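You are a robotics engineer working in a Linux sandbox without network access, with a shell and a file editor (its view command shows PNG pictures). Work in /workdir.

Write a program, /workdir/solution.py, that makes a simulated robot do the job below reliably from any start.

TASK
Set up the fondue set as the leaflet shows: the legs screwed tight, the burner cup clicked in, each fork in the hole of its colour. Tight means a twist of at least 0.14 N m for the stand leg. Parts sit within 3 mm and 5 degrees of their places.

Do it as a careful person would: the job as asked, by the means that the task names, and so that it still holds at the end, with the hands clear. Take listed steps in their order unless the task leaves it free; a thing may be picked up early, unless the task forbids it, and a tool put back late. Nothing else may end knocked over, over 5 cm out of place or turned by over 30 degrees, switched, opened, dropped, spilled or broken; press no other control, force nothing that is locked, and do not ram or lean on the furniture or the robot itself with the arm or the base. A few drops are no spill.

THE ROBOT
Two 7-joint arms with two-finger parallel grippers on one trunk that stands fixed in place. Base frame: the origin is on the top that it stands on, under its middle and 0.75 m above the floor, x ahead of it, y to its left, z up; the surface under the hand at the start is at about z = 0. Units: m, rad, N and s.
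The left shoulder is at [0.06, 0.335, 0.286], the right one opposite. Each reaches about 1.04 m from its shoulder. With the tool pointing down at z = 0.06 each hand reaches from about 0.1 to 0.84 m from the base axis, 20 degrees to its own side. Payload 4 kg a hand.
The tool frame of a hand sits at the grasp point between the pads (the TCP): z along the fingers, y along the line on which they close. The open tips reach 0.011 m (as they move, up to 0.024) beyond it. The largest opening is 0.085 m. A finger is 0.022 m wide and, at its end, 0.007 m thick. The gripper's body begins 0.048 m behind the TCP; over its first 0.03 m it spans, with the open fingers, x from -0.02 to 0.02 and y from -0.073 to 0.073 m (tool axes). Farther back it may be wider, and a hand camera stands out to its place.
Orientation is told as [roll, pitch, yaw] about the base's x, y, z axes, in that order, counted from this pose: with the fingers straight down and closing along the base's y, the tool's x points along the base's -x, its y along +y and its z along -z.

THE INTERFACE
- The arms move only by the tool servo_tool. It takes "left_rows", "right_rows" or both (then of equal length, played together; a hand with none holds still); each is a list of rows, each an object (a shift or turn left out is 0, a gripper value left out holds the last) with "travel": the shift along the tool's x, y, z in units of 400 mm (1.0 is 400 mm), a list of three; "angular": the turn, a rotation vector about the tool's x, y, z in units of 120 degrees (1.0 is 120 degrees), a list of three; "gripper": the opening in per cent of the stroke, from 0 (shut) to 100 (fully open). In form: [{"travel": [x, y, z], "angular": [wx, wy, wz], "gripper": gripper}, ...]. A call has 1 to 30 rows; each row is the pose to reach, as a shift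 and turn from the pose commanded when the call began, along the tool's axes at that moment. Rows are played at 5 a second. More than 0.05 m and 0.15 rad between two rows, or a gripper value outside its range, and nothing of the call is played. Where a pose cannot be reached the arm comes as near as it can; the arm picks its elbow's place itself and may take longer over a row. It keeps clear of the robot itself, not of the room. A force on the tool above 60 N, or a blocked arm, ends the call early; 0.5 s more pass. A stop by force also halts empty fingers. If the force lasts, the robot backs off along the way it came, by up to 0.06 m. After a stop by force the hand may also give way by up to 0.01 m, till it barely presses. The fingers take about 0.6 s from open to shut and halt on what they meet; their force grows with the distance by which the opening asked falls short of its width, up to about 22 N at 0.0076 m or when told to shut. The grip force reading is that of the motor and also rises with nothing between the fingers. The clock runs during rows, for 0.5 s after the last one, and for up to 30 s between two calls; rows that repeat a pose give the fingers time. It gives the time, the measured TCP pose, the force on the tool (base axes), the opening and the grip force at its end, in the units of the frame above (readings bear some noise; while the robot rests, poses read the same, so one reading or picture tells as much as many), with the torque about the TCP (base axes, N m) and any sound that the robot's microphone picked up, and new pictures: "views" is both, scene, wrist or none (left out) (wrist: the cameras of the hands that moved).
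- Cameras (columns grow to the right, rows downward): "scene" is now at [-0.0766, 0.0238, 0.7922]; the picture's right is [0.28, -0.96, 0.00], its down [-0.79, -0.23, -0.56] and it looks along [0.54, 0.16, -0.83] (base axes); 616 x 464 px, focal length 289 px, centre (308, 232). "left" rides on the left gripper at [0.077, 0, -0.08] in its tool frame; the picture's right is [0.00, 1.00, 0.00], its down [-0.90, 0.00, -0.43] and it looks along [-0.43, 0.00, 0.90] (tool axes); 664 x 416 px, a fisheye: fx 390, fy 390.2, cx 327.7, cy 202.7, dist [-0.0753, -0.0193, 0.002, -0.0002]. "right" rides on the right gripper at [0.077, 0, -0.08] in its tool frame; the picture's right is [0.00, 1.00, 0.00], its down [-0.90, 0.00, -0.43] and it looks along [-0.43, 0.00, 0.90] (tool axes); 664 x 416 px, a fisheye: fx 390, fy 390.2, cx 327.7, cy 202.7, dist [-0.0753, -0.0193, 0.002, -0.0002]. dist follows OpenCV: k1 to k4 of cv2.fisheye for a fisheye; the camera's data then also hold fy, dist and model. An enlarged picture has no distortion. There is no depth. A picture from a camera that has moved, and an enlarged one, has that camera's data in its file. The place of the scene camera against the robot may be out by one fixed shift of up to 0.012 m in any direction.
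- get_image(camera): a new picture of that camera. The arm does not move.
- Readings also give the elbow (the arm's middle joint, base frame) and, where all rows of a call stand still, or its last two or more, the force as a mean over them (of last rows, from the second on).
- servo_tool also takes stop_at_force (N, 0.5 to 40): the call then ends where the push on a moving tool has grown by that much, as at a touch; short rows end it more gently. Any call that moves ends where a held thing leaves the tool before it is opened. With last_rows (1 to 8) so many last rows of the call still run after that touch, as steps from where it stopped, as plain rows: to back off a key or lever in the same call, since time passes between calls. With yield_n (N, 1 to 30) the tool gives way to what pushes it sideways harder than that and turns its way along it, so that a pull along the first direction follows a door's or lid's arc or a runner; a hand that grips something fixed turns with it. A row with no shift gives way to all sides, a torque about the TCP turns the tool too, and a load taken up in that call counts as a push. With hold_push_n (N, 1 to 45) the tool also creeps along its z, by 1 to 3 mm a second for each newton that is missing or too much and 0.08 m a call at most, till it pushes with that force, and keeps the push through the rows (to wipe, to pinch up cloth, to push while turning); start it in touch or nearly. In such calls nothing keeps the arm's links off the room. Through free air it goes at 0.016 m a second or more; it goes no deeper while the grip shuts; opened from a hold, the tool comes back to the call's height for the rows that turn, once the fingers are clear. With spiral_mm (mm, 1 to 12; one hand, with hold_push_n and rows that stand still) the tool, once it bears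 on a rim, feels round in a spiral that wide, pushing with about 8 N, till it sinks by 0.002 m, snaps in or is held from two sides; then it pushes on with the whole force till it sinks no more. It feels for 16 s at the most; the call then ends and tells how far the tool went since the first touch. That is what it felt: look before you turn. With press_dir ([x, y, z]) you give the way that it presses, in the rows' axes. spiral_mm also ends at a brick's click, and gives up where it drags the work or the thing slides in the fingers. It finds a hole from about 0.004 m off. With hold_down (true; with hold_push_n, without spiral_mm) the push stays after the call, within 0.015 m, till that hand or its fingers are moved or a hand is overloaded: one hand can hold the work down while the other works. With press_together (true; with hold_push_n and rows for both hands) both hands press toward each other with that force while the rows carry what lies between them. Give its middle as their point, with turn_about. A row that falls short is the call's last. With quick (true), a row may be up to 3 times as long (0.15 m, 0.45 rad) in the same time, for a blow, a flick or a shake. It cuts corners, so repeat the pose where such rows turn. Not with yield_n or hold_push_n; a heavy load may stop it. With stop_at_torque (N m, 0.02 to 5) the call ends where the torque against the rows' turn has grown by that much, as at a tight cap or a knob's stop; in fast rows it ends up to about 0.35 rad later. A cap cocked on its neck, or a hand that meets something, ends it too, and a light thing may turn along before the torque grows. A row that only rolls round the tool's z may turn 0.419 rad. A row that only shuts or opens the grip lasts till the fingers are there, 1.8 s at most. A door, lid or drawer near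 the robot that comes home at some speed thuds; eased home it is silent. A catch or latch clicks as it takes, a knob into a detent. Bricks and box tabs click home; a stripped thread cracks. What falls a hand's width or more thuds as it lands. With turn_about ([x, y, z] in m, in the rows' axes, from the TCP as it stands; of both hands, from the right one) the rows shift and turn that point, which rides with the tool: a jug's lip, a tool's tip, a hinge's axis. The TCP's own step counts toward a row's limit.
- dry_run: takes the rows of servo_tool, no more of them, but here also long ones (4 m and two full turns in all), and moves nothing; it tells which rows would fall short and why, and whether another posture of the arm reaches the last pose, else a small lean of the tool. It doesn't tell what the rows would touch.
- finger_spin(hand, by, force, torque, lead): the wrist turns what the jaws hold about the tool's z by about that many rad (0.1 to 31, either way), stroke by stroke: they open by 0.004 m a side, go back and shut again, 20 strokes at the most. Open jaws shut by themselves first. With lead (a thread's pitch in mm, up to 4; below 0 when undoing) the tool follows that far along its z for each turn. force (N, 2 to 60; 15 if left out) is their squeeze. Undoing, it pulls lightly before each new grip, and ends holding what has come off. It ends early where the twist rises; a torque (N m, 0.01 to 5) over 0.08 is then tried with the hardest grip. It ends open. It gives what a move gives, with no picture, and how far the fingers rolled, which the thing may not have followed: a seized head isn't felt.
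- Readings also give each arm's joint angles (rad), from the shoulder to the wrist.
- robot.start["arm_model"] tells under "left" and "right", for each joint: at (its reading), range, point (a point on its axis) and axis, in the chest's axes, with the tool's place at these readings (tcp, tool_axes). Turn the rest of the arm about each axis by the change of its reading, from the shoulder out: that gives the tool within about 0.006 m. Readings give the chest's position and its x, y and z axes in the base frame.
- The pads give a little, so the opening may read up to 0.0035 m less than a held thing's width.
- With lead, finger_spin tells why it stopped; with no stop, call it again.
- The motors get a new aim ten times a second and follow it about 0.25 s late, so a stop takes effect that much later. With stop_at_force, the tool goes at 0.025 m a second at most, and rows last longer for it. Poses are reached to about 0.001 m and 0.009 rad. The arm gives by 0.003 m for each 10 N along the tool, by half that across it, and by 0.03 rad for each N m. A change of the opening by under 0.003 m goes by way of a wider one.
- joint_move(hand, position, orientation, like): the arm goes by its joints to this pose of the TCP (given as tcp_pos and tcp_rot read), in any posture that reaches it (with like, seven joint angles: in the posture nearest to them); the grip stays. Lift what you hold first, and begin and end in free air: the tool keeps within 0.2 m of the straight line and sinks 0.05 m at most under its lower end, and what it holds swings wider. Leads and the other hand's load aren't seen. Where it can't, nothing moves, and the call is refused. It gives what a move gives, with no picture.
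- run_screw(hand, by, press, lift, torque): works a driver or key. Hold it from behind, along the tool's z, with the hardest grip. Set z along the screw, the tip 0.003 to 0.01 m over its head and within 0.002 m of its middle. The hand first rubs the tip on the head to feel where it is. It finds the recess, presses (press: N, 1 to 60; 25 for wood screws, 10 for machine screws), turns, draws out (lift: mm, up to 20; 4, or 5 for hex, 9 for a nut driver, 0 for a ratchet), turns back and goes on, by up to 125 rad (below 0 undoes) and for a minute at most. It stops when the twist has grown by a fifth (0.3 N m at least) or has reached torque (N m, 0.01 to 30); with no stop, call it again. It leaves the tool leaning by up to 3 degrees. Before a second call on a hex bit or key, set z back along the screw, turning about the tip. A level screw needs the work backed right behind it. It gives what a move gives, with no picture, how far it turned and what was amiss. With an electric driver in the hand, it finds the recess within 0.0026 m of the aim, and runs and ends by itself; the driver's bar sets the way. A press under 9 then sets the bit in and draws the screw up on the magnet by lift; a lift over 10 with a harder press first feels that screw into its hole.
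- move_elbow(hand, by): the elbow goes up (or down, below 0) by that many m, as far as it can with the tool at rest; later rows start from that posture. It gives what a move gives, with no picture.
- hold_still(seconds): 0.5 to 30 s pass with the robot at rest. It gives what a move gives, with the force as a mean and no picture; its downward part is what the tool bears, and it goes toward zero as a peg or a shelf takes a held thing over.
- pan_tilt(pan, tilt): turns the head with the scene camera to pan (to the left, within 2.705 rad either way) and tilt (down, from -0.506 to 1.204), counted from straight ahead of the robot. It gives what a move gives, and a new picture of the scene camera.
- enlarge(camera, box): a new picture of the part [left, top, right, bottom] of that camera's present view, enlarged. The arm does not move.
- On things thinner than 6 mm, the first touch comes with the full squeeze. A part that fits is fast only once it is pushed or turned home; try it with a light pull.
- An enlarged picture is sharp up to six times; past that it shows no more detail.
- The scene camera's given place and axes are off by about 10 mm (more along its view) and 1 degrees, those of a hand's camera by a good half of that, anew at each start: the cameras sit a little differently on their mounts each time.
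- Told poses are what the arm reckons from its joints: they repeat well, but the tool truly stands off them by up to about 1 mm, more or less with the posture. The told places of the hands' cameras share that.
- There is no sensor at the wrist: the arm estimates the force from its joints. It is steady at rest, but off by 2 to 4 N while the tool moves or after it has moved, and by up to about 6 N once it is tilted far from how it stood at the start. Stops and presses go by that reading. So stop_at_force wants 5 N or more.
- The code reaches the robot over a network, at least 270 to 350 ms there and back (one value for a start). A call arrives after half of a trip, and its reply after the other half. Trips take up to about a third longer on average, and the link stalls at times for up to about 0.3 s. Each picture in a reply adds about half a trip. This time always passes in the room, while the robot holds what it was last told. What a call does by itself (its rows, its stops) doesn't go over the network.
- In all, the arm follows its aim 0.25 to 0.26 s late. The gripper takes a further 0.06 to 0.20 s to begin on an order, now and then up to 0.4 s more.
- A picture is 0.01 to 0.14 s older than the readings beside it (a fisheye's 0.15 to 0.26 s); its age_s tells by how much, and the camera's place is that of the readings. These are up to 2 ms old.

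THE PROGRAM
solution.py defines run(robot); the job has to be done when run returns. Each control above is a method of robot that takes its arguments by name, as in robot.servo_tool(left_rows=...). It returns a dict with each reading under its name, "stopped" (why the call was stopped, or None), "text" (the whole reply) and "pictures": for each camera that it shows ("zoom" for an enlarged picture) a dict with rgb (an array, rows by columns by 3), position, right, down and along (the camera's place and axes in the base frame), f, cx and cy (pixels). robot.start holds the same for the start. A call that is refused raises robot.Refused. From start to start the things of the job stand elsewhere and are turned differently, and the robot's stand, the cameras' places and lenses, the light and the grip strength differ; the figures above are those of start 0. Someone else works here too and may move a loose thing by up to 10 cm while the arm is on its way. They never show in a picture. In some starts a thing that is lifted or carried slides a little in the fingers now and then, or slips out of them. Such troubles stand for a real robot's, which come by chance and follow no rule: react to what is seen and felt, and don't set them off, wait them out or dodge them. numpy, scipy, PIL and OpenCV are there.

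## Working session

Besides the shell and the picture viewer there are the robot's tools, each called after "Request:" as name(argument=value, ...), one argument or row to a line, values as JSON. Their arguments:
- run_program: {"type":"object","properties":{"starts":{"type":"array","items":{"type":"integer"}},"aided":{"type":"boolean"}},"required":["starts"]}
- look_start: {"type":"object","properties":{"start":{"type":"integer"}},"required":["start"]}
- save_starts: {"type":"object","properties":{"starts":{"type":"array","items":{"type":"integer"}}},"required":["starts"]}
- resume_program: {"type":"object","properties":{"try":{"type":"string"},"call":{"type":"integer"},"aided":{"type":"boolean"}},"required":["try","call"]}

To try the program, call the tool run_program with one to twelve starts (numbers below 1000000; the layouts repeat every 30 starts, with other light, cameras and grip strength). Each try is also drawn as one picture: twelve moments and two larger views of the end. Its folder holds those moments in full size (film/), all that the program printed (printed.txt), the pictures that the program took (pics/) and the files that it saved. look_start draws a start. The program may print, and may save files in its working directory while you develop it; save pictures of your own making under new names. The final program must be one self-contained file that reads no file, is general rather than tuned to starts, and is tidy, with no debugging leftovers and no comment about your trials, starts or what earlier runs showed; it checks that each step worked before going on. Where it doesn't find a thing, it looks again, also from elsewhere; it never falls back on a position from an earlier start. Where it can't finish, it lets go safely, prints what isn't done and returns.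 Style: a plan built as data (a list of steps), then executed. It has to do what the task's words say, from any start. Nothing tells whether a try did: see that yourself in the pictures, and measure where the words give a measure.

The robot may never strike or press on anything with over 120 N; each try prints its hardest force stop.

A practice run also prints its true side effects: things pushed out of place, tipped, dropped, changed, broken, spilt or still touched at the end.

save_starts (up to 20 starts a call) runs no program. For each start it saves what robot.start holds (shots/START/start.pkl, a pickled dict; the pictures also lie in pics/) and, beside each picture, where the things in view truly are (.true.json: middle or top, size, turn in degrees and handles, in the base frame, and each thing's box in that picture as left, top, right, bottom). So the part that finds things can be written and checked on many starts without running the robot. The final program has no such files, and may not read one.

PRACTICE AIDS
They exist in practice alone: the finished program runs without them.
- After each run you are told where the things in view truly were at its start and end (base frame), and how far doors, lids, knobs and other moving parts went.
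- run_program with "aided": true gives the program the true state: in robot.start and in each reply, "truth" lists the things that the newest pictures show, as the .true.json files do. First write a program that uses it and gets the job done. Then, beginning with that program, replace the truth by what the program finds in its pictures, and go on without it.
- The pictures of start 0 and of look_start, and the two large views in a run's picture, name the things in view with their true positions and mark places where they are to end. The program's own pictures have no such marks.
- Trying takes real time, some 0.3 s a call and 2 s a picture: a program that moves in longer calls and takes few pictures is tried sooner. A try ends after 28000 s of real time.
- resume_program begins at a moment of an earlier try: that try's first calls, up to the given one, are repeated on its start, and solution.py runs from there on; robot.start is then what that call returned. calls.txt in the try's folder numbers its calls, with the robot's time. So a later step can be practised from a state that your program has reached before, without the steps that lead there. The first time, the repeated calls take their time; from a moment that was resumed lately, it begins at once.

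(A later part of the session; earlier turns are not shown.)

Request:
run_program(
  starts=[300,303,306,311,313,314,315,316,317,319,321,323],
)

```text
start 300: the program ran to its end; ended at 2388 s after 1100 calls; force stops 0; side effects: none; picture: runs/030_start300/film.png
truly, at the start (base frame, m): red fondue fork middle [0.408, -0.187, 0.022], turned -91.0 degrees; yellow fondue fork middle [0.41, -0.091, 0.022], turned -91.0 degrees; green fondue fork middle [0.408, -0.251, 0.022], turned -91.0 degrees; blue fondue fork middle [0.409, -0.155, 0.022], turned -91.0 degrees; white fondue fork middle [0.409, -0.123, 0.022], turned -91.0 degrees; purple fondue fork middle [0.408, -0.219, 0.022], turned -91.0 degrees; fuel tin middle [0.202, -0.28, 0.019], turned -106.0 degrees; burner damper middle [0.325, -0.332, 0.009], turned 170.0 degrees; pot ring middle [0.224, 0.389, 0.008], turned -107.0 degrees; fondue pot middle [0.448, 0.371, 0.031], turned 86.0 degrees; dip crock middle [0.203, 0.604, 0.029], turned -19.0 degrees; fondue lid middle [0.463, -0.372, 0.019], turned -114.0 degrees; stand leg middle [0.113, 0.142, 0.047], turned 44.0 degrees; stand leg middle [0.219, 0.053, 0.047], turned -103.0 degrees; stand leg middle [0.255, -0.129, 0.047], turned -86.0 degrees; burner cup middle [0.134, 0.069, 0.012], turned 46.0 degrees
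truly, at the end (base frame, m): red fondue fork middle [0.316, -0.013, 0.115], turned -167.0 degrees; yellow fondue fork middle [0.432, 0.458, 0.006], turned 30.0 degrees; green fondue fork middle [0.407, -0.251, 0.022], turned -91.0 degrees; blue fondue fork middle [0.409, -0.154, 0.022], turned -93.0 degrees; white fondue fork middle [0.408, -0.118, 0.022], turned -91.0 degrees; purple fondue fork middle [0.408, -0.219, 0.022], turned -91.0 degrees; fuel tin middle [0.394, 0.142, 0.041], turned -16.0 degrees; burner damper middle [0.395, 0.142, 0.062], turned 170.0 degrees; pot ring middle [0.413, 0.141, 0.106], turned -90.0 degrees; fondue pot middle [0.383, 0.172, 0.136], turned 110.0 degrees; dip crock middle [0.394, 0.141, 0.149], turned 174.0 degrees; fondue lid middle [0.394, 0.142, 0.191], turned 6.0 degrees; stand leg middle [0.47, 0.141, 0.065], turned 14.0 degrees; stand leg middle [0.357, 0.076, 0.065], turned -133.0 degrees; stand leg middle [0.358, 0.206, 0.065], turned -13.0 degrees; burner cup middle [0.395, 0.141, 0.03], turned -15.0 degrees
Setback (put the red fork into its hole): the right arm was stopped: stopped (right hand): the held thing left the tool; the commanded pose is now the measured one.
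Setback (put the yellow fork into its hole): the yellow fork is still awkward to take.
Setback (put the yellow fork into its hole): the yellow fork is still awkward to take.
Setback (put the yellow fork into its hole): the yellow fork is still awkward to take.
Setback (put the yellow fork into its hole): the yellow fork is still awkward to take.
Setback (put the yellow fork into its hole): the yellow fork is still awkward to take.
Setback (put the yellow fork into its hole): the yellow fork is still awkward to take.
Setback (put the yellow fork into its hole): the yellow fork is still awkward to take.
Setback (put the yellow fork into its hole): the yellow fork is still awkward to take.
Stopped: it failed too often. Not done: put the yellow fork into its hole; put the green fork into its hole; put the blue fork into its hole; put the white fork into its hole; put the purple fork into its hole; look the set over; clear the hands away.

start 303: the program ran to its end; ended at 1517 s after 663 calls; force stops 0; side effects: none; picture: runs/030_start303/film.png
truly, at the start (base frame, m): red fondue fork middle [0.448, -0.504, 0.022], turned -89.0 degrees; yellow fondue fork middle [0.447, -0.408, 0.022], turned -89.0 degrees; green fondue fork middle [0.449, -0.568, 0.022], turned -89.0 degrees; blue fondue fork middle [0.447, -0.472, 0.022], turned -89.0 degrees; white fondue fork middle [0.447, -0.44, 0.022], turned -89.0 degrees; purple fondue fork middle [0.448, -0.536, 0.022], turned -89.0 degrees; fuel tin middle [0.19, -0.364, 0.019], turned -53.0 degrees; burner damper middle [0.43, -0.709, 0.009], turned -1.0 degrees; pot ring middle [0.287, 0.062, 0.008], turned -85.0 degrees; fondue pot middle [0.456, 0.082, 0.031], turned 82.0 degrees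; dip crock middle [0.208, 0.238, 0.029], turned 23.0 degrees; fondue lid middle [0.121, -0.528, 0.019], turned 34.0 degrees; stand leg middle [0.137, 0.001, 0.047], turned 54.0 degrees; stand leg middle [0.172, -0.127, 0.047], turned 77.0 degrees; stand leg middle [0.204, -0.231, 0.047], turned -90.0 degrees; burner cup middle [0.283, -0.426, 0.012], turned 39.0 degrees
truly, at the end (base frame, m): red fondue fork middle [0.318, -0.315, 0.115], turned 29.0 degrees; yellow fondue fork middle [0.348, -0.315, 0.115], turned 30.0 degrees; green fondue fork middle [0.38, -0.315, 0.115], turned 31.0 degrees; blue fondue fork middle [0.41, -0.316, 0.115], turned 14.0 degrees; white fondue fork middle [0.441, -0.315, 0.115], turned 11.0 degrees; purple fondue fork middle [0.472, -0.315, 0.115], turned -17.0 degrees; fuel tin middle [0.396, -0.16, 0.041], turned -98.0 degrees; burner damper middle [0.396, -0.16, 0.062], turned -31.0 degrees; pot ring middle [0.415, -0.16, 0.106], turned -90.0 degrees; fondue pot middle [0.386, -0.129, 0.136], turned 110.0 degrees; dip crock middle [0.397, -0.159, 0.149], turned 22.0 degrees; fondue lid middle [0.396, -0.16, 0.191], turned 18.0 degrees; stand leg middle [0.471, -0.16, 0.065], turned -51.0 degrees; stand leg middle [0.358, -0.095, 0.065], turned 91.0 degrees; stand leg middle [0.358, -0.225, 0.065], turned -76.0 degrees; burner cup middle [0.396, -0.16, 0.03], turned 54.0 degrees
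The fondue set is set up.

start 306: the program ran to its end; ended at 1590 s after 693 calls; force stops 0; side effects: none; picture: runs/030_start306/film.png
truly, at the start (base frame, m): red fondue fork middle [0.405, -0.404, 0.022], turned -88.0 degrees; yellow fondue fork middle [0.402, -0.308, 0.022], turned -88.0 degrees; green fondue fork middle [0.407, -0.468, 0.022], turned -88.0 degrees; blue fondue fork middle [0.404, -0.372, 0.022], turned -88.0 degrees; white fondue fork middle [0.403, -0.34, 0.022], turned -88.0 degrees; purple fondue fork middle [0.406, -0.436, 0.022], turned -88.0 degrees; fuel tin middle [0.223, -0.296, 0.019], turned -96.0 degrees; burner damper middle [0.168, -0.455, 0.009], turned -147.0 degrees; pot ring middle [0.176, 0.13, 0.008], turned -175.0 degrees; fondue pot middle [0.424, 0.169, 0.031], turned 84.0 degrees; dip crock middle [0.249, 0.33, 0.029], turned 150.0 degrees; fondue lid middle [0.438, -0.615, 0.019], turned 142.0 degrees; stand leg middle [0.2, -0.118, 0.047], turned 172.0 degrees; stand leg middle [0.254, -0.098, 0.047], turned -115.0 degrees; stand leg middle [0.228, -0.044, 0.047], turned -3.0 degrees; burner cup middle [0.186, -0.213, 0.012], turned -158.0 degrees
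truly, at the end (base frame, m): red fondue fork middle [0.316, -0.215, 0.115], turned 45.0 degrees; yellow fondue fork middle [0.347, -0.214, 0.115], turned 25.0 degrees; green fondue fork middle [0.379, -0.214, 0.115], turned 24.0 degrees; blue fondue fork middle [0.409, -0.214, 0.115], turned 30.0 degrees; white fondue fork middle [0.441, -0.213, 0.115], turned 31.0 degrees; purple fondue fork middle [0.471, -0.213, 0.115], turned 17.0 degrees; fuel tin middle [0.394, -0.059, 0.041], turned -65.0 degrees; burner damper middle [0.394, -0.059, 0.062], turned 168.0 degrees; pot ring middle [0.384, -0.075, 0.106], turned 150.0 degrees; fondue pot middle [0.382, -0.03, 0.136], turned 109.0 degrees; dip crock middle [0.391, -0.061, 0.149], turned 167.0 degrees; fondue lid middle [0.392, -0.06, 0.191], turned -140.0 degrees; stand leg middle [0.355, 0.006, 0.065], turned -147.0 degrees; stand leg middle [0.356, -0.124, 0.065], turned -130.0 degrees; stand leg middle [0.468, -0.059, 0.065], turned -44.0 degrees; burner cup middle [0.393, -0.059, 0.03], turned -128.0 degrees
Setback (put the lid on): the lid does not sit in its place.
The fondue set is set up.

start 311: the program ran to its end; ended at 1600 s after 697 calls; force stops 0; side effects: none; picture: runs/030_start311/film.png
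truly, at the start (base frame, m): red fondue fork middle [0.433, -0.376, 0.022], turned -115.0 degrees; yellow fondue fork middle [0.473, -0.289, 0.022], turned -115.0 degrees; green fondue fork middle [0.406, -0.434, 0.022], turned -115.0 degrees; blue fondue fork middle [0.446, -0.347, 0.022], turned -115.0 degrees; white fondue fork middle [0.46, -0.318, 0.022], turned -115.0 degrees; purple fondue fork middle [0.42, -0.405, 0.022], turned -115.0 degrees; fuel tin middle [0.252, -0.372, 0.019], turned -120.0 degrees; burner damper middle [0.13, -0.503, 0.009], turned -44.0 degrees; pot ring middle [0.293, 0.221, 0.008], turned -88.0 degrees; fondue pot middle [0.448, 0.205, 0.031], turned 84.0 degrees; dip crock middle [0.478, 0.415, 0.029], turned -7.0 degrees; fondue lid middle [0.39, -0.572, 0.019], turned -176.0 degrees; stand leg middle [0.075, 0.189, 0.047], turned 4.0 degrees; stand leg middle [0.242, -0.22, 0.047], turned 164.0 degrees; stand leg middle [0.236, 0.028, 0.047], turned -71.0 degrees; burner cup middle [0.21, -0.073, 0.012], turned 98.0 degrees
truly, at the end (base frame, m): red fondue fork middle [0.319, -0.166, 0.115], turned 12.0 degrees; yellow fondue fork middle [0.349, -0.166, 0.115], turned 47.0 degrees; green fondue fork middle [0.38, -0.165, 0.115], turned 34.0 degrees; blue fondue fork middle [0.411, -0.166, 0.115], turned 28.0 degrees; white fondue fork middle [0.442, -0.166, 0.115], turned 12.0 degrees; purple fondue fork middle [0.473, -0.165, 0.115], turned 14.0 degrees; fuel tin middle [0.396, -0.01, 0.041], turned -166.0 degrees; burner damper middle [0.395, -0.009, 0.062], turned -57.0 degrees; pot ring middle [0.414, -0.01, 0.106], turned -90.0 degrees; fondue pot middle [0.386, 0.02, 0.136], turned 110.0 degrees; dip crock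 middle [0.396, -0.01, 0.149], turned -97.0 degrees; fondue lid middle [0.395, -0.011, 0.191], turned -57.0 degrees; stand leg middle [0.358, 0.055, 0.065], turned 4.0 degrees; stand leg middle [0.358, -0.075, 0.065], turned -166.0 degrees; stand leg middle [0.47, -0.01, 0.065], turned -113.0 degrees; burner cup middle [0.395, -0.01, 0.03], turned 127.0 degrees
Setback (put the pot ring on the legs): the pot ring has slipped from the fingers.
The fondue set is set up.

start 313: the program ran to its end; ended at 1502 s after 661 calls; force stops 0; side effects: none; picture: runs/030_start313/film.png
truly, at the start (base frame, m): red fondue fork middle [0.334, -0.285, 0.022], turned -97.0 degrees; yellow fondue fork middle [0.345, -0.19, 0.022], turned -97.0 degrees; green fondue fork middle [0.326, -0.348, 0.022], turned -97.0 degrees; blue fondue fork middle [0.338, -0.253, 0.022], turned -97.0 degrees; white fondue fork middle [0.342, -0.221, 0.022], turned -97.0 degrees; purple fondue fork middle [0.33, -0.317, 0.022], turned -97.0 degrees; fuel tin middle [0.122, -0.047, 0.019], turned 150.0 degrees; burner damper middle [0.506, -0.329, 0.009], turned 41.0 degrees; pot ring middle [0.266, 0.263, 0.008], turned -106.0 degrees; fondue pot middle [0.472, 0.272, 0.031], turned 92.0 degrees; dip crock middle [0.192, 0.445, 0.029], turned 97.0 degrees; fondue lid middle [0.211, -0.485, 0.019], turned 166.0 degrees; stand leg middle [0.181, -0.192, 0.047], turned 100.0 degrees; stand leg middle [0.251, 0.06, 0.047], turned -52.0 degrees; stand leg middle [0.138, 0.127, 0.047], turned 177.0 degrees; burner cup middle [0.174, -0.307, 0.012], turned -175.0 degrees
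truly, at the end (base frame, m): red fondue fork middle [0.316, -0.115, 0.115], turned 31.0 degrees; yellow fondue fork middle [0.348, -0.114, 0.115], turned 29.0 degrees; green fondue fork middle [0.378, -0.114, 0.115], turned 30.0 degrees; blue fondue fork middle [0.41, -0.115, 0.115], turned 31.0 degrees; white fondue fork middle [0.44, -0.115, 0.115], turned 31.0 degrees; purple fondue fork middle [0.472, -0.116, 0.115], turned 14.0 degrees; fuel tin middle [0.395, 0.04, 0.041], turned 163.0 degrees; burner damper middle [0.395, 0.041, 0.062], turned 100.0 degrees; pot ring middle [0.413, 0.04, 0.106], turned -90.0 degrees; fondue pot middle [0.385, 0.07, 0.136], turned 110.0 degrees; dip crock middle [0.395, 0.04, 0.149], turned 110.0 degrees; fondue lid middle [0.395, 0.04, 0.191], turned -29.0 degrees; stand leg middle [0.358, 0.105, 0.065], turned 175.0 degrees; stand leg middle [0.357, -0.025, 0.065], turned -82.0 degrees; stand leg middle [0.47, 0.04, 0.065], turned 161.0 degrees; burner cup middle [0.395, 0.04, 0.03], turned 139.0 degrees
The fondue set is set up.

start 314: the program ran to its end; ended at 1455 s after 660 calls; force stops 0; side effects: none; picture: runs/030_start314/film.png
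truly, at the start (base frame, m): red fondue fork middle [0.455, -0.417, 0.022], turned -91.0 degrees; yellow fondue fork middle [0.457, -0.321, 0.022], turned -91.0 degrees; green fondue fork middle [0.454, -0.481, 0.022], turned -91.0 degrees; blue fondue fork middle [0.456, -0.385, 0.022], turned -91.0 degrees; white fondue fork middle [0.456, -0.353, 0.022], turned -91.0 degrees; purple fondue fork middle [0.454, -0.449, 0.022], turned -91.0 degrees; fuel tin middle [0.157, -0.128, 0.019], turned 165.0 degrees; burner damper middle [0.175, -0.338, 0.009], turned -60.0 degrees; pot ring middle [0.169, 0.115, 0.008], turned 103.0 degrees; fondue pot middle [0.395, 0.198, 0.031], turned -167.0 degrees; dip crock middle [0.361, 0.365, 0.029], turned -174.0 degrees; fondue lid middle [0.542, -0.593, 0.019], turned 165.0 degrees; stand leg middle [0.241, -0.15, 0.047], turned 145.0 degrees; stand leg middle [0.249, -0.06, 0.047], turned 160.0 degrees; stand leg middle [0.145, -0.248, 0.047], turned 138.0 degrees; burner cup middle [0.286, -0.511, 0.012], turned 157.0 degrees
truly, at the end (base frame, m): red fondue fork middle [0.317, -0.215, 0.115], turned 28.0 degrees; yellow fondue fork middle [0.348, -0.215, 0.115], turned 18.0 degrees; green fondue fork middle [0.38, -0.215, 0.115], turned 29.0 degrees; blue fondue fork middle [0.411, -0.215, 0.115], turned 31.0 degrees; white fondue fork middle [0.442, -0.214, 0.115], turned 30.0 degrees; purple fondue fork middle [0.473, -0.215, 0.115], turned 17.0 degrees; fuel tin middle [0.395, -0.06, 0.041], turned -151.0 degrees; burner damper middle [0.395, -0.06, 0.062], turned -75.0 degrees; pot ring middle [0.386, -0.043, 0.106], turned 30.0 degrees; fondue pot middle [0.384, -0.03, 0.136], turned 110.0 degrees; dip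 crock middle [0.395, -0.06, 0.149], turned 78.0 degrees; fondue lid middle [0.394, -0.06, 0.191], turned -61.0 degrees; stand leg middle [0.358, -0.125, 0.065], turned 160.0 degrees; stand leg middle [0.47, -0.059, 0.065], turned 158.0 degrees; stand leg middle [0.357, 0.005, 0.065], turned 138.0 degrees; burner cup middle [0.395, -0.06, 0.03], turned -116.0 degrees
The fondue set is set up.

start 315: the program ran to its end; ended at 1578 s after 678 calls; force stops 0; side effects: none; picture: runs/030_start315/film.png
truly, at the start (base frame, m): red fondue fork middle [0.427, -0.291, 0.022], turned -90.0 degrees; yellow fondue fork middle [0.427, -0.195, 0.022], turned -90.0 degrees; green fondue fork middle [0.427, -0.355, 0.022], turned -90.0 degrees; blue fondue fork middle [0.427, -0.259, 0.022], turned -90.0 degrees; white fondue fork middle [0.427, -0.227, 0.022], turned -90.0 degrees; purple fondue fork middle [0.427, -0.323, 0.022], turned -90.0 degrees; fuel tin middle [0.12, -0.098, 0.019], turned -35.0 degrees; burner damper middle [0.179, -0.27, 0.009], turned 13.0 degrees; pot ring middle [0.298, 0.253, 0.008], turned 85.0 degrees; fondue pot middle [0.457, 0.267, 0.031], turned 84.0 degrees; dip crock middle [0.24, 0.478, 0.029], turned -172.0 degrees; fondue lid middle [0.38, -0.488, 0.019], turned 142.0 degrees; stand leg middle [0.225, -0.063, 0.047], turned 146.0 degrees; stand leg middle [0.195, 0.112, 0.047], turned -33.0 degrees; stand leg middle [0.125, 0.194, 0.047], turned -98.0 degrees; burner cup middle [0.264, -0.201, 0.012], turned -155.0 degrees
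truly, at the end (base frame, m): red fondue fork middle [0.316, -0.115, 0.115], turned 30.0 degrees; yellow fondue fork middle [0.348, -0.115, 0.115], turned 26.0 degrees; green fondue fork middle [0.378, -0.115, 0.115], turned 28.0 degrees; blue fondue fork middle [0.409, -0.115, 0.115], turned 31.0 degrees; white fondue fork middle [0.441, -0.115, 0.115], turned 30.0 degrees; purple fondue fork middle [0.472, -0.115, 0.115], turned 13.0 degrees; fuel tin middle [0.396, 0.04, 0.041], turned -20.0 degrees; burner damper middle [0.395, 0.04, 0.062], turned 12.0 degrees; pot ring middle [0.387, 0.056, 0.106], turned 30.0 degrees; fondue pot middle [0.386, 0.071, 0.136], turned 109.0 degrees; dip crock middle [0.396, 0.041, 0.149], turned 38.0 degrees; fondue lid middle [0.395, 0.04, 0.191], turned -129.0 degrees; stand leg middle [0.357, -0.024, 0.065], turned 175.0 degrees; stand leg middle [0.47, 0.04, 0.065], turned -78.0 degrees; stand leg middle [0.358, 0.106, 0.065], turned -144.0 degrees; burner cup middle [0.395, 0.041, 0.03], turned -169.0 degrees
The fondue set is set up.

start 316: the program ran to its end; ended at 1750 s after 786 calls; force stops 0; side effects: none; picture: runs/030_start316/film.png
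truly, at the start (base frame, m): red fondue fork middle [0.377, -0.241, 0.022], turned -90.0 degrees; yellow fondue fork middle [0.377, -0.145, 0.022], turned -90.0 degrees; green fondue fork middle [0.377, -0.305, 0.022], turned -90.0 degrees; blue fondue fork middle [0.377, -0.209, 0.022], turned -90.0 degrees; white fondue fork middle [0.377, -0.177, 0.022], turned -90.0 degrees; purple fondue fork middle [0.377, -0.273, 0.022], turned -90.0 degrees; fuel tin middle [0.178, -0.2, 0.019], turned 154.0 degrees; burner damper middle [0.164, -0.027, 0.009], turned 42.0 degrees; pot ring middle [0.257, 0.354, 0.008], turned 91.0 degrees; fondue pot middle [0.41, 0.324, 0.031], turned 84.0 degrees; dip crock middle [0.165, 0.517, 0.029], turned 90.0 degrees; fondue lid middle [0.191, -0.4, 0.019], turned -7.0 degrees; stand leg middle [0.164, 0.215, 0.047], turned 95.0 degrees; stand leg middle [0.145, 0.071, 0.047], turned -157.0 degrees; stand leg middle [0.043, 0.223, 0.047], turned -159.0 degrees; burner cup middle [0.317, -0.414, 0.012], turned -81.0 degrees
truly, at the end (base frame, m): red fondue fork middle [0.266, -0.065, 0.115], turned 33.0 degrees; yellow fondue fork middle [0.297, -0.064, 0.115], turned 28.0 degrees; green fondue fork middle [0.328, -0.064, 0.115], turned 19.0 degrees; blue fondue fork middle [0.359, -0.063, 0.115], turned 30.0 degrees; white fondue fork middle [0.39, -0.063, 0.115], turned 31.0 degrees; purple fondue fork middle [0.421, -0.062, 0.115], turned 15.0 degrees; fuel tin middle [0.34, 0.092, 0.041], turned 179.0 degrees; burner damper middle [0.339, 0.092, 0.062], turned 92.0 degrees; pot ring middle [0.33, 0.107, 0.106], turned 31.0 degrees; fondue pot middle [0.327, 0.122, 0.136], turned 111.0 degrees; dip crock middle [0.34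, 0.091, 0.149], turned 93.0 degrees; fondue lid middle [0.34, 0.092, 0.191], turned -23.0 degrees; stand leg middle [0.414, 0.093, 0.065], turned 96.0 degrees; stand leg middle [0.303, 0.026, 0.065], turned -170.0 degrees; stand leg middle [0.3, 0.156, 0.065], turned 173.0 degrees; burner cup middle [0.339, 0.092, 0.03], turned -95.0 degrees
Setback (put the fuel tin into the cup): the left hand fell short by 0.022 m: stopped in row 9 (left hand): the held thing left the tool; the commanded pose is now the measured one.
Setback (put the pot ring on the legs): the pot ring is not seen in the fingers as it was taken.
Setback (put the lid on): the left hand fell short by 0.039 m: stopped in row 8 (left hand): the held thing left the tool; the commanded pose is now the measured one.
The fondue set is set up.

start 317: the program ran to its end; ended at 1449 s after 643 calls; force stops 0; side effects: none; picture: runs/030_start317/film.png
truly, at the start (base frame, m): red fondue fork middle [0.398, -0.427, 0.022], turned -77.0 degrees; yellow fondue fork middle [0.376, -0.333, 0.022], turned -77.0 degrees; green fondue fork middle [0.413, -0.489, 0.022], turned -77.0 degrees; blue fondue fork middle [0.391, -0.395, 0.022], turned -77.0 degrees; white fondue fork middle [0.384, -0.364, 0.022], turned -77.0 degrees; purple fondue fork middle [0.406, -0.458, 0.022], turned -77.0 degrees; fuel tin middle [0.238, -0.512, 0.019], turned -36.0 degrees; burner damper middle [0.424, -0.614, 0.009], turned 138.0 degrees; pot ring middle [0.276, 0.151, 0.008], turned 82.0 degrees; fondue pot middle [0.516, 0.257, 0.031], turned 148.0 degrees; dip crock middle [0.225, 0.331, 0.029], turned -103.0 degrees; fondue lid middle [0.094, -0.454, 0.019], turned 8.0 degrees; stand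 leg middle [0.096, 0.002, 0.047], turned -142.0 degrees; stand leg middle [0.254, 0.01, 0.047], turned -91.0 degrees; stand leg middle [0.223, -0.178, 0.047], turned -151.0 degrees; burner cup middle [0.128, -0.233, 0.012], turned -179.0 degrees
truly, at the end (base frame, m): red fondue fork middle [0.317, -0.215, 0.115], turned 44.0 degrees; yellow fondue fork middle [0.347, -0.215, 0.115], turned 46.0 degrees; green fondue fork middle [0.378, -0.214, 0.115], turned 31.0 degrees; blue fondue fork middle [0.409, -0.215, 0.115], turned 31.0 degrees; white fondue fork middle [0.44, -0.214, 0.115], turned 31.0 degrees; purple fondue fork middle [0.471, -0.214, 0.115], turned 15.0 degrees; fuel tin middle [0.394, -0.059, 0.041], turned -22.0 degrees; burner damper middle [0.395, -0.059, 0.062], turned -162.0 degrees; pot ring middle [0.386, -0.044, 0.106], turned 30.0 degrees; fondue pot middle [0.383, -0.029, 0.136], turned 111.0 degrees; dip crock middle [0.395, -0.059, 0.149], turned -102.0 degrees; fondue lid middle [0.394, -0.06, 0.191], turned -22.0 degrees; stand leg middle [0.357, 0.005, 0.065], turned 158.0 degrees; stand leg middle [0.469, -0.06, 0.065], turned -107.0 degrees; stand leg middle [0.357, -0.125, 0.065], turned -121.0 degrees; burner cup middle [0.394, -0.06, 0.03], turned -164.0 degrees
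The fondue set is set up.

start 319: the program ran to its end; ended at 1609 s after 683 calls; force stops 0; side effects: none; picture: runs/030_start319/film.png
truly, at the start (base frame, m): red fondue fork middle [0.4, -0.27, 0.022], turned -87.0 degrees; yellow fondue fork middle [0.394, -0.174, 0.022], turned -87.0 degrees; green fondue fork middle [0.404, -0.333, 0.022], turned -87.0 degrees; blue fondue fork middle [0.398, -0.238, 0.022], turned -87.0 degrees; white fondue fork middle [0.396, -0.206, 0.022], turned -87.0 degrees; purple fondue fork middle [0.402, -0.302, 0.022], turned -87.0 degrees; fuel tin middle [0.19, -0.084, 0.019], turned -93.0 degrees; burner damper middle [0.455, -0.41, 0.009], turned 71.0 degrees; pot ring middle [0.019, 0.166, 0.008], turned -151.0 degrees; fondue pot middle [0.417, 0.345, 0.031], turned 83.0 degrees; dip crock middle [0.204, 0.499, 0.029], turned -179.0 degrees; fondue lid middle [0.171, -0.467, 0.019], turned -179.0 degrees; stand leg middle [0.219, 0.304, 0.047], turned -38.0 degrees; stand leg middle [0.268, 0.264, 0.047], turned -177.0 degrees; stand leg middle [0.208, 0.361, 0.047], turned 84.0 degrees; burner cup middle [0.167, 0.022, 0.012], turned 7.0 degrees
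truly, at the end (base frame, m): red fondue fork middle [0.268, -0.067, 0.115], turned 31.0 degrees; yellow fondue fork middle [0.299, -0.066, 0.115], turned 30.0 degrees; green fondue fork middle [0.328, -0.065, 0.115], turned 34.0 degrees; blue fondue fork middle [0.361, -0.066, 0.115], turned 31.0 degrees; white fondue fork middle [0.391, -0.067, 0.115], turned 29.0 degrees; purple fondue fork middle [0.422, -0.067, 0.115], turned 12.0 degrees; fuel tin middle [0.345, 0.09, 0.041], turned -63.0 degrees; burner damper middle [0.345, 0.09, 0.062], turned 146.0 degrees; pot ring middle [0.336, 0.073, 0.106], turned 150.0 degrees; fondue pot middle [0.333, 0.118, 0.136], turned 110.0 degrees; dip crock middle [0.345, 0.088, 0.149], turned 165.0 degrees; fondue lid middle [0.344, 0.089, 0.191], turned 165.0 degrees; stand leg middle [0.42, 0.089, 0.065], turned -38.0 degrees; stand leg middle [0.307, 0.024, 0.065], turned 168.0 degrees; stand leg middle [0.307, 0.154, 0.065], turned 114.0 degrees; burner cup middle [0.345, 0.089, 0.03], turned -38.0 degrees
The fondue set is set up.

start 321: the program ran to its end; ended at 1480 s after 655 calls; force stops 0; side effects: none; picture: runs/030_start321/film.png
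truly, at the start (base frame, m): red fondue fork middle [0.427, -0.391, 0.022], turned -90.0 degrees; yellow fondue fork middle [0.427, -0.295, 0.022], turned -90.0 degrees; green fondue fork middle [0.427, -0.455, 0.022], turned -90.0 degrees; blue fondue fork middle [0.427, -0.359, 0.022], turned -90.0 degrees; white fondue fork middle [0.427, -0.327, 0.022], turned -90.0 degrees; purple fondue fork middle [0.427, -0.423, 0.022], turned -90.0 degrees; fuel tin middle [0.284, -0.347, 0.019], turned -76.0 degrees; burner damper middle [0.492, -0.531, 0.009], turned 171.0 degrees; pot ring middle [0.308, 0.173, 0.008], turned 105.0 degrees; fondue pot middle [0.533, 0.26, 0.031], turned 83.0 degrees; dip crock middle [0.306, 0.379, 0.029], turned -122.0 degrees; fondue lid middle [0.161, -0.479, 0.019], turned -51.0 degrees; stand leg middle [0.232, -0.284, 0.047], turned -163.0 degrees; stand leg middle [0.078, 0.024, 0.047], turned 85.0 degrees; stand leg middle [0.061, 0.15, 0.047], turned 65.0 degrees; burner cup middle [0.179, -0.056, 0.012], turned -85.0 degrees
truly, at the end (base frame, m): red fondue fork middle [0.317, -0.216, 0.115], turned 46.0 degrees; yellow fondue fork middle [0.348, -0.215, 0.115], turned 30.0 degrees; green fondue fork middle [0.379, -0.216, 0.115], turned 30.0 degrees; blue fondue fork middle [0.41, -0.215, 0.115], turned 29.0 degrees; white fondue fork middle [0.441, -0.215, 0.115], turned 30.0 degrees; purple fondue fork middle [0.472, -0.215, 0.115], turned 14.0 degrees; fuel tin middle [0.395, -0.06, 0.041], turned -6.0 degrees; burner damper middle [0.395, -0.06, 0.062], turned -96.0 degrees; pot ring middle [0.385, -0.044, 0.106], turned 30.0 degrees; fondue pot middle [0.383, -0.03, 0.136], turned 110.0 degrees; dip crock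 middle [0.394, -0.06, 0.149], turned 118.0 degrees; fondue lid middle [0.395, -0.06, 0.191], turned -66.0 degrees; stand leg middle [0.357, -0.125, 0.065], turned -118.0 degrees; stand leg middle [0.357, 0.005, 0.065], turned 24.0 degrees; stand leg middle [0.469, -0.06, 0.065], turned -10.0 degrees; burner cup middle [0.394, -0.06, 0.03], turned -56.0 degrees
The fondue set is set up.

start 323: the program ran to its end; ended at 1899 s after 804 calls; force stops 0; side effects: none; picture: runs/030_start323/film.png
truly, at the start (base frame, m): red fondue fork middle [0.418, -0.291, 0.022], turned -85.0 degrees; yellow fondue fork middle [0.41, -0.196, 0.022], turned -85.0 degrees; green fondue fork middle [0.424, -0.355, 0.022], turned -85.0 degrees; blue fondue fork middle [0.415, -0.259, 0.022], turned -85.0 degrees; white fondue fork middle [0.413, -0.227, 0.022], turned -85.0 degrees; purple fondue fork middle [0.421, -0.323, 0.022], turned -85.0 degrees; fuel tin middle [0.18, -0.239, 0.019], turned -151.0 degrees; burner damper middle [0.274, -0.264, 0.009], turned 175.0 degrees; pot ring middle [0.298, 0.284, 0.008], turned -95.0 degrees; fondue pot middle [0.461, 0.309, 0.031], turned 93.0 degrees; dip crock middle [0.132, 0.455, 0.029], turned 82.0 degrees; fondue lid middle [0.217, -0.427, 0.019], turned 81.0 degrees; stand leg middle [0.18, 0.182, 0.047], turned -165.0 degrees; stand leg middle [0.242, 0.098, 0.047], turned -19.0 degrees; stand leg middle [0.173, -0.057, 0.047], turned 37.0 degrees; burner cup middle [0.08, -0.123, 0.012], turned -132.0 degrees
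truly, at the end (base frame, m): red fondue fork middle [0.317, -0.115, 0.115], turned 127.0 degrees; yellow fondue fork middle [0.349, -0.114, 0.115], turned 25.0 degrees; green fondue fork middle [0.38, -0.115, 0.115], turned 28.0 degrees; blue fondue fork middle [0.41, -0.116, 0.115], turned 31.0 degrees; white fondue fork middle [0.441, -0.116, 0.115], turned 31.0 degrees; purple fondue fork middle [0.472, -0.116, 0.115], turned 16.0 degrees; fuel tin middle [0.395, 0.04, 0.041], turned -136.0 degrees; burner damper middle [0.395, 0.041, 0.062], turned -178.0 degrees; pot ring middle [0.413, 0.04, 0.106], turned -90.0 degrees; fondue pot middle [0.383, 0.07, 0.136], turned 110.0 degrees; dip crock middle [0.394, 0.04, 0.149], turned 127.0 degrees; fondue lid middle [0.394, 0.04, 0.191], turned 81.0 degrees; stand leg middle [0.47, 0.04, 0.065], turned -165.0 degrees; stand leg middle [0.357, -0.025, 0.065], turned -41.0 degrees; stand leg middle [0.357, 0.105, 0.065], turned 98.0 degrees; burner cup middle [0.395, 0.04, 0.03], turned -42.0 degrees
Setback (put on the first leg): the right hand fell short by 0.043 m: stopped in row 8 (right hand): the held thing left the tool; the commanded pose is now the measured one.
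Setback (put the red fork into its hole): the right arm was stopped: stopped (right hand): the held thing left the tool; the commanded pose is now the measured one.
Setback (put the red fork into its hole): the fingers did not close on the red fork.
The fondue set is set up.
```

View /workdir/runs/030_start300/film.png

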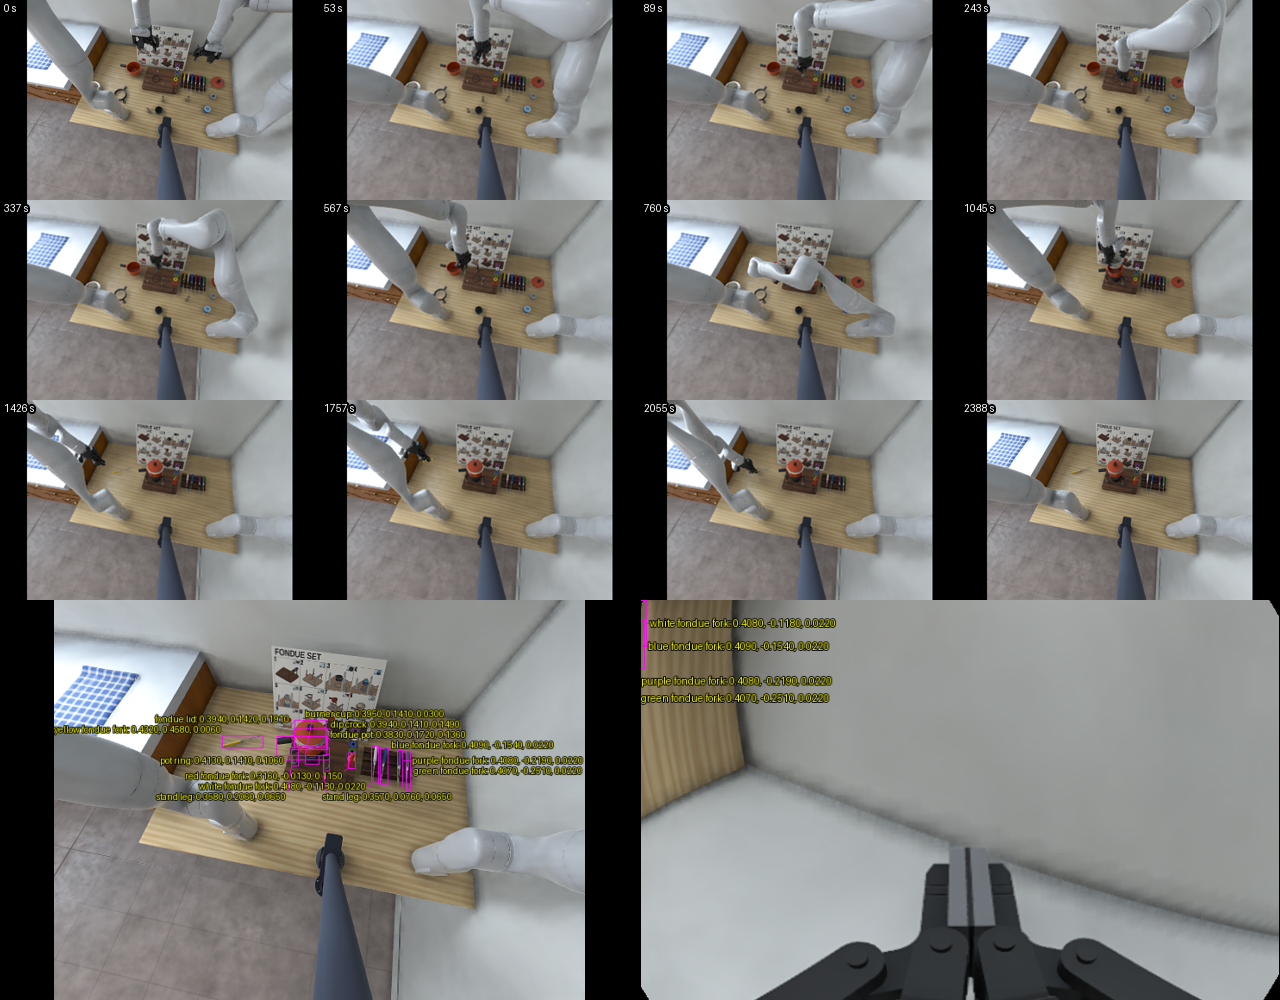

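```bash
cd /workdir; ls runs/030_start300; sed -n '575,600p' runs/030_start300/calls.txt | cut -c1-260
```

```text
calls.txt
film
film.png
pics
printed.txt
solution.py
575 1369.7 s servo_tool
576 1371.5 s servo_tool
577 1372.5 s servo_tool
578 1373.6 s servo_tool
579 1374.6 s servo_tool
580 1376.0 s servo_tool
581 1377.5 s servo_tool
582 1380.1 s servo_tool
583 1381.2 s servo_tool
584 1381.6 s enlarge
585 1382.1 s enlarge
586 1384.2 s servo_tool
587 1388.6 s servo_tool
588 1390.0 s servo_tool
589 1393.1 s servo_tool
590 1395.0 s servo_tool
591 1396.0 s servo_tool
592 1396.4 s enlarge
593 1399.2 s servo_tool
594 1399.6 s enlarge
595 1400.8 s servo_tool
596 1402.6 s servo_tool
597 1403.7 s servo_tool
598 1404.7 s servo_tool
599 1405.7 s servo_tool
600 1407.0 s servo_tool
```

```bash
cd /workdir; ls; ls dev src; cmp solution.py dev/sol_030.py && echo same; wc -l solution.py src/*
```

```text
__pycache__
dev
pics
runs
shots
solution.py
src
start0
v
dev:
C.py
J.py
R.py
S.py
V.py
_a.py
_b.py
build.sh
c1.py
cam3.pkl
cfg.py
e1.py
e2.py
e3.py
e4.py
e5.py
e6.py
ed.py
f1.py
g1.py
g2.py
g3.py
g4.py
g5.py
g6.py
g7.py
h1.py
h2.py
h3.py
h4.py
h5.py
h6.py
h7.py
h8.py
kin0.py
lay.py
lib0.py
lib1.py
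logger.py
m1.py
m2.py
m3.pkl
m3.py
m4.py
mk.sh
mock.py
model3.py
ortho.py
q006.pkl
seg.sh
sh.py
sheet.py
sol_030.py
src_026
src_029
t1.py
t2.py
t3.py
t3_nip.py
t3b.py
t3c.py
t3n.py
t4.py
t5.py
t6.py
t_cup.py
t_drop.py
t_drop2.py
t_gam.py
t_ih.py
t_jm.py
t_legs.py
t_loc.py
t_low.py
t_mv.py
t_nip.py
t_nip2.py
t_nip3.py
t_nipall.py
t_nog.py
t_pot.py
t_pot2.py
t_prof.py
t_rep1.py
t_rep2.py
t_rep3.py
t_rep4.py
t_rep5.py
t_show.py
t_slips.py
t_sp.py
t_sw.py
t_tb.py
t_tb2.py
t_tb3.py
t_tb4.py
tfork.py
tpot.py
tri.py
tune.py
vis0.py
x1.py
x2.py
x3.py
x3s.py
x4.py
x4_old.py

src:
a2_outline.py
a_base.py
b_parts.py
c_vision.py
d_hand.py
e_plan.py
f_bench.py
g_job.py
h_run.py
same
  2328 solution.py
   109 src/a2_outline.py
   291 src/a_base.py
   286 src/b_parts.py
   279 src/c_vision.py
   191 src/d_hand.py
   215 src/e_plan.py
   326 src/f_bench.py
   597 src/g_job.py
    34 src/h_run.py
  4656 total
```

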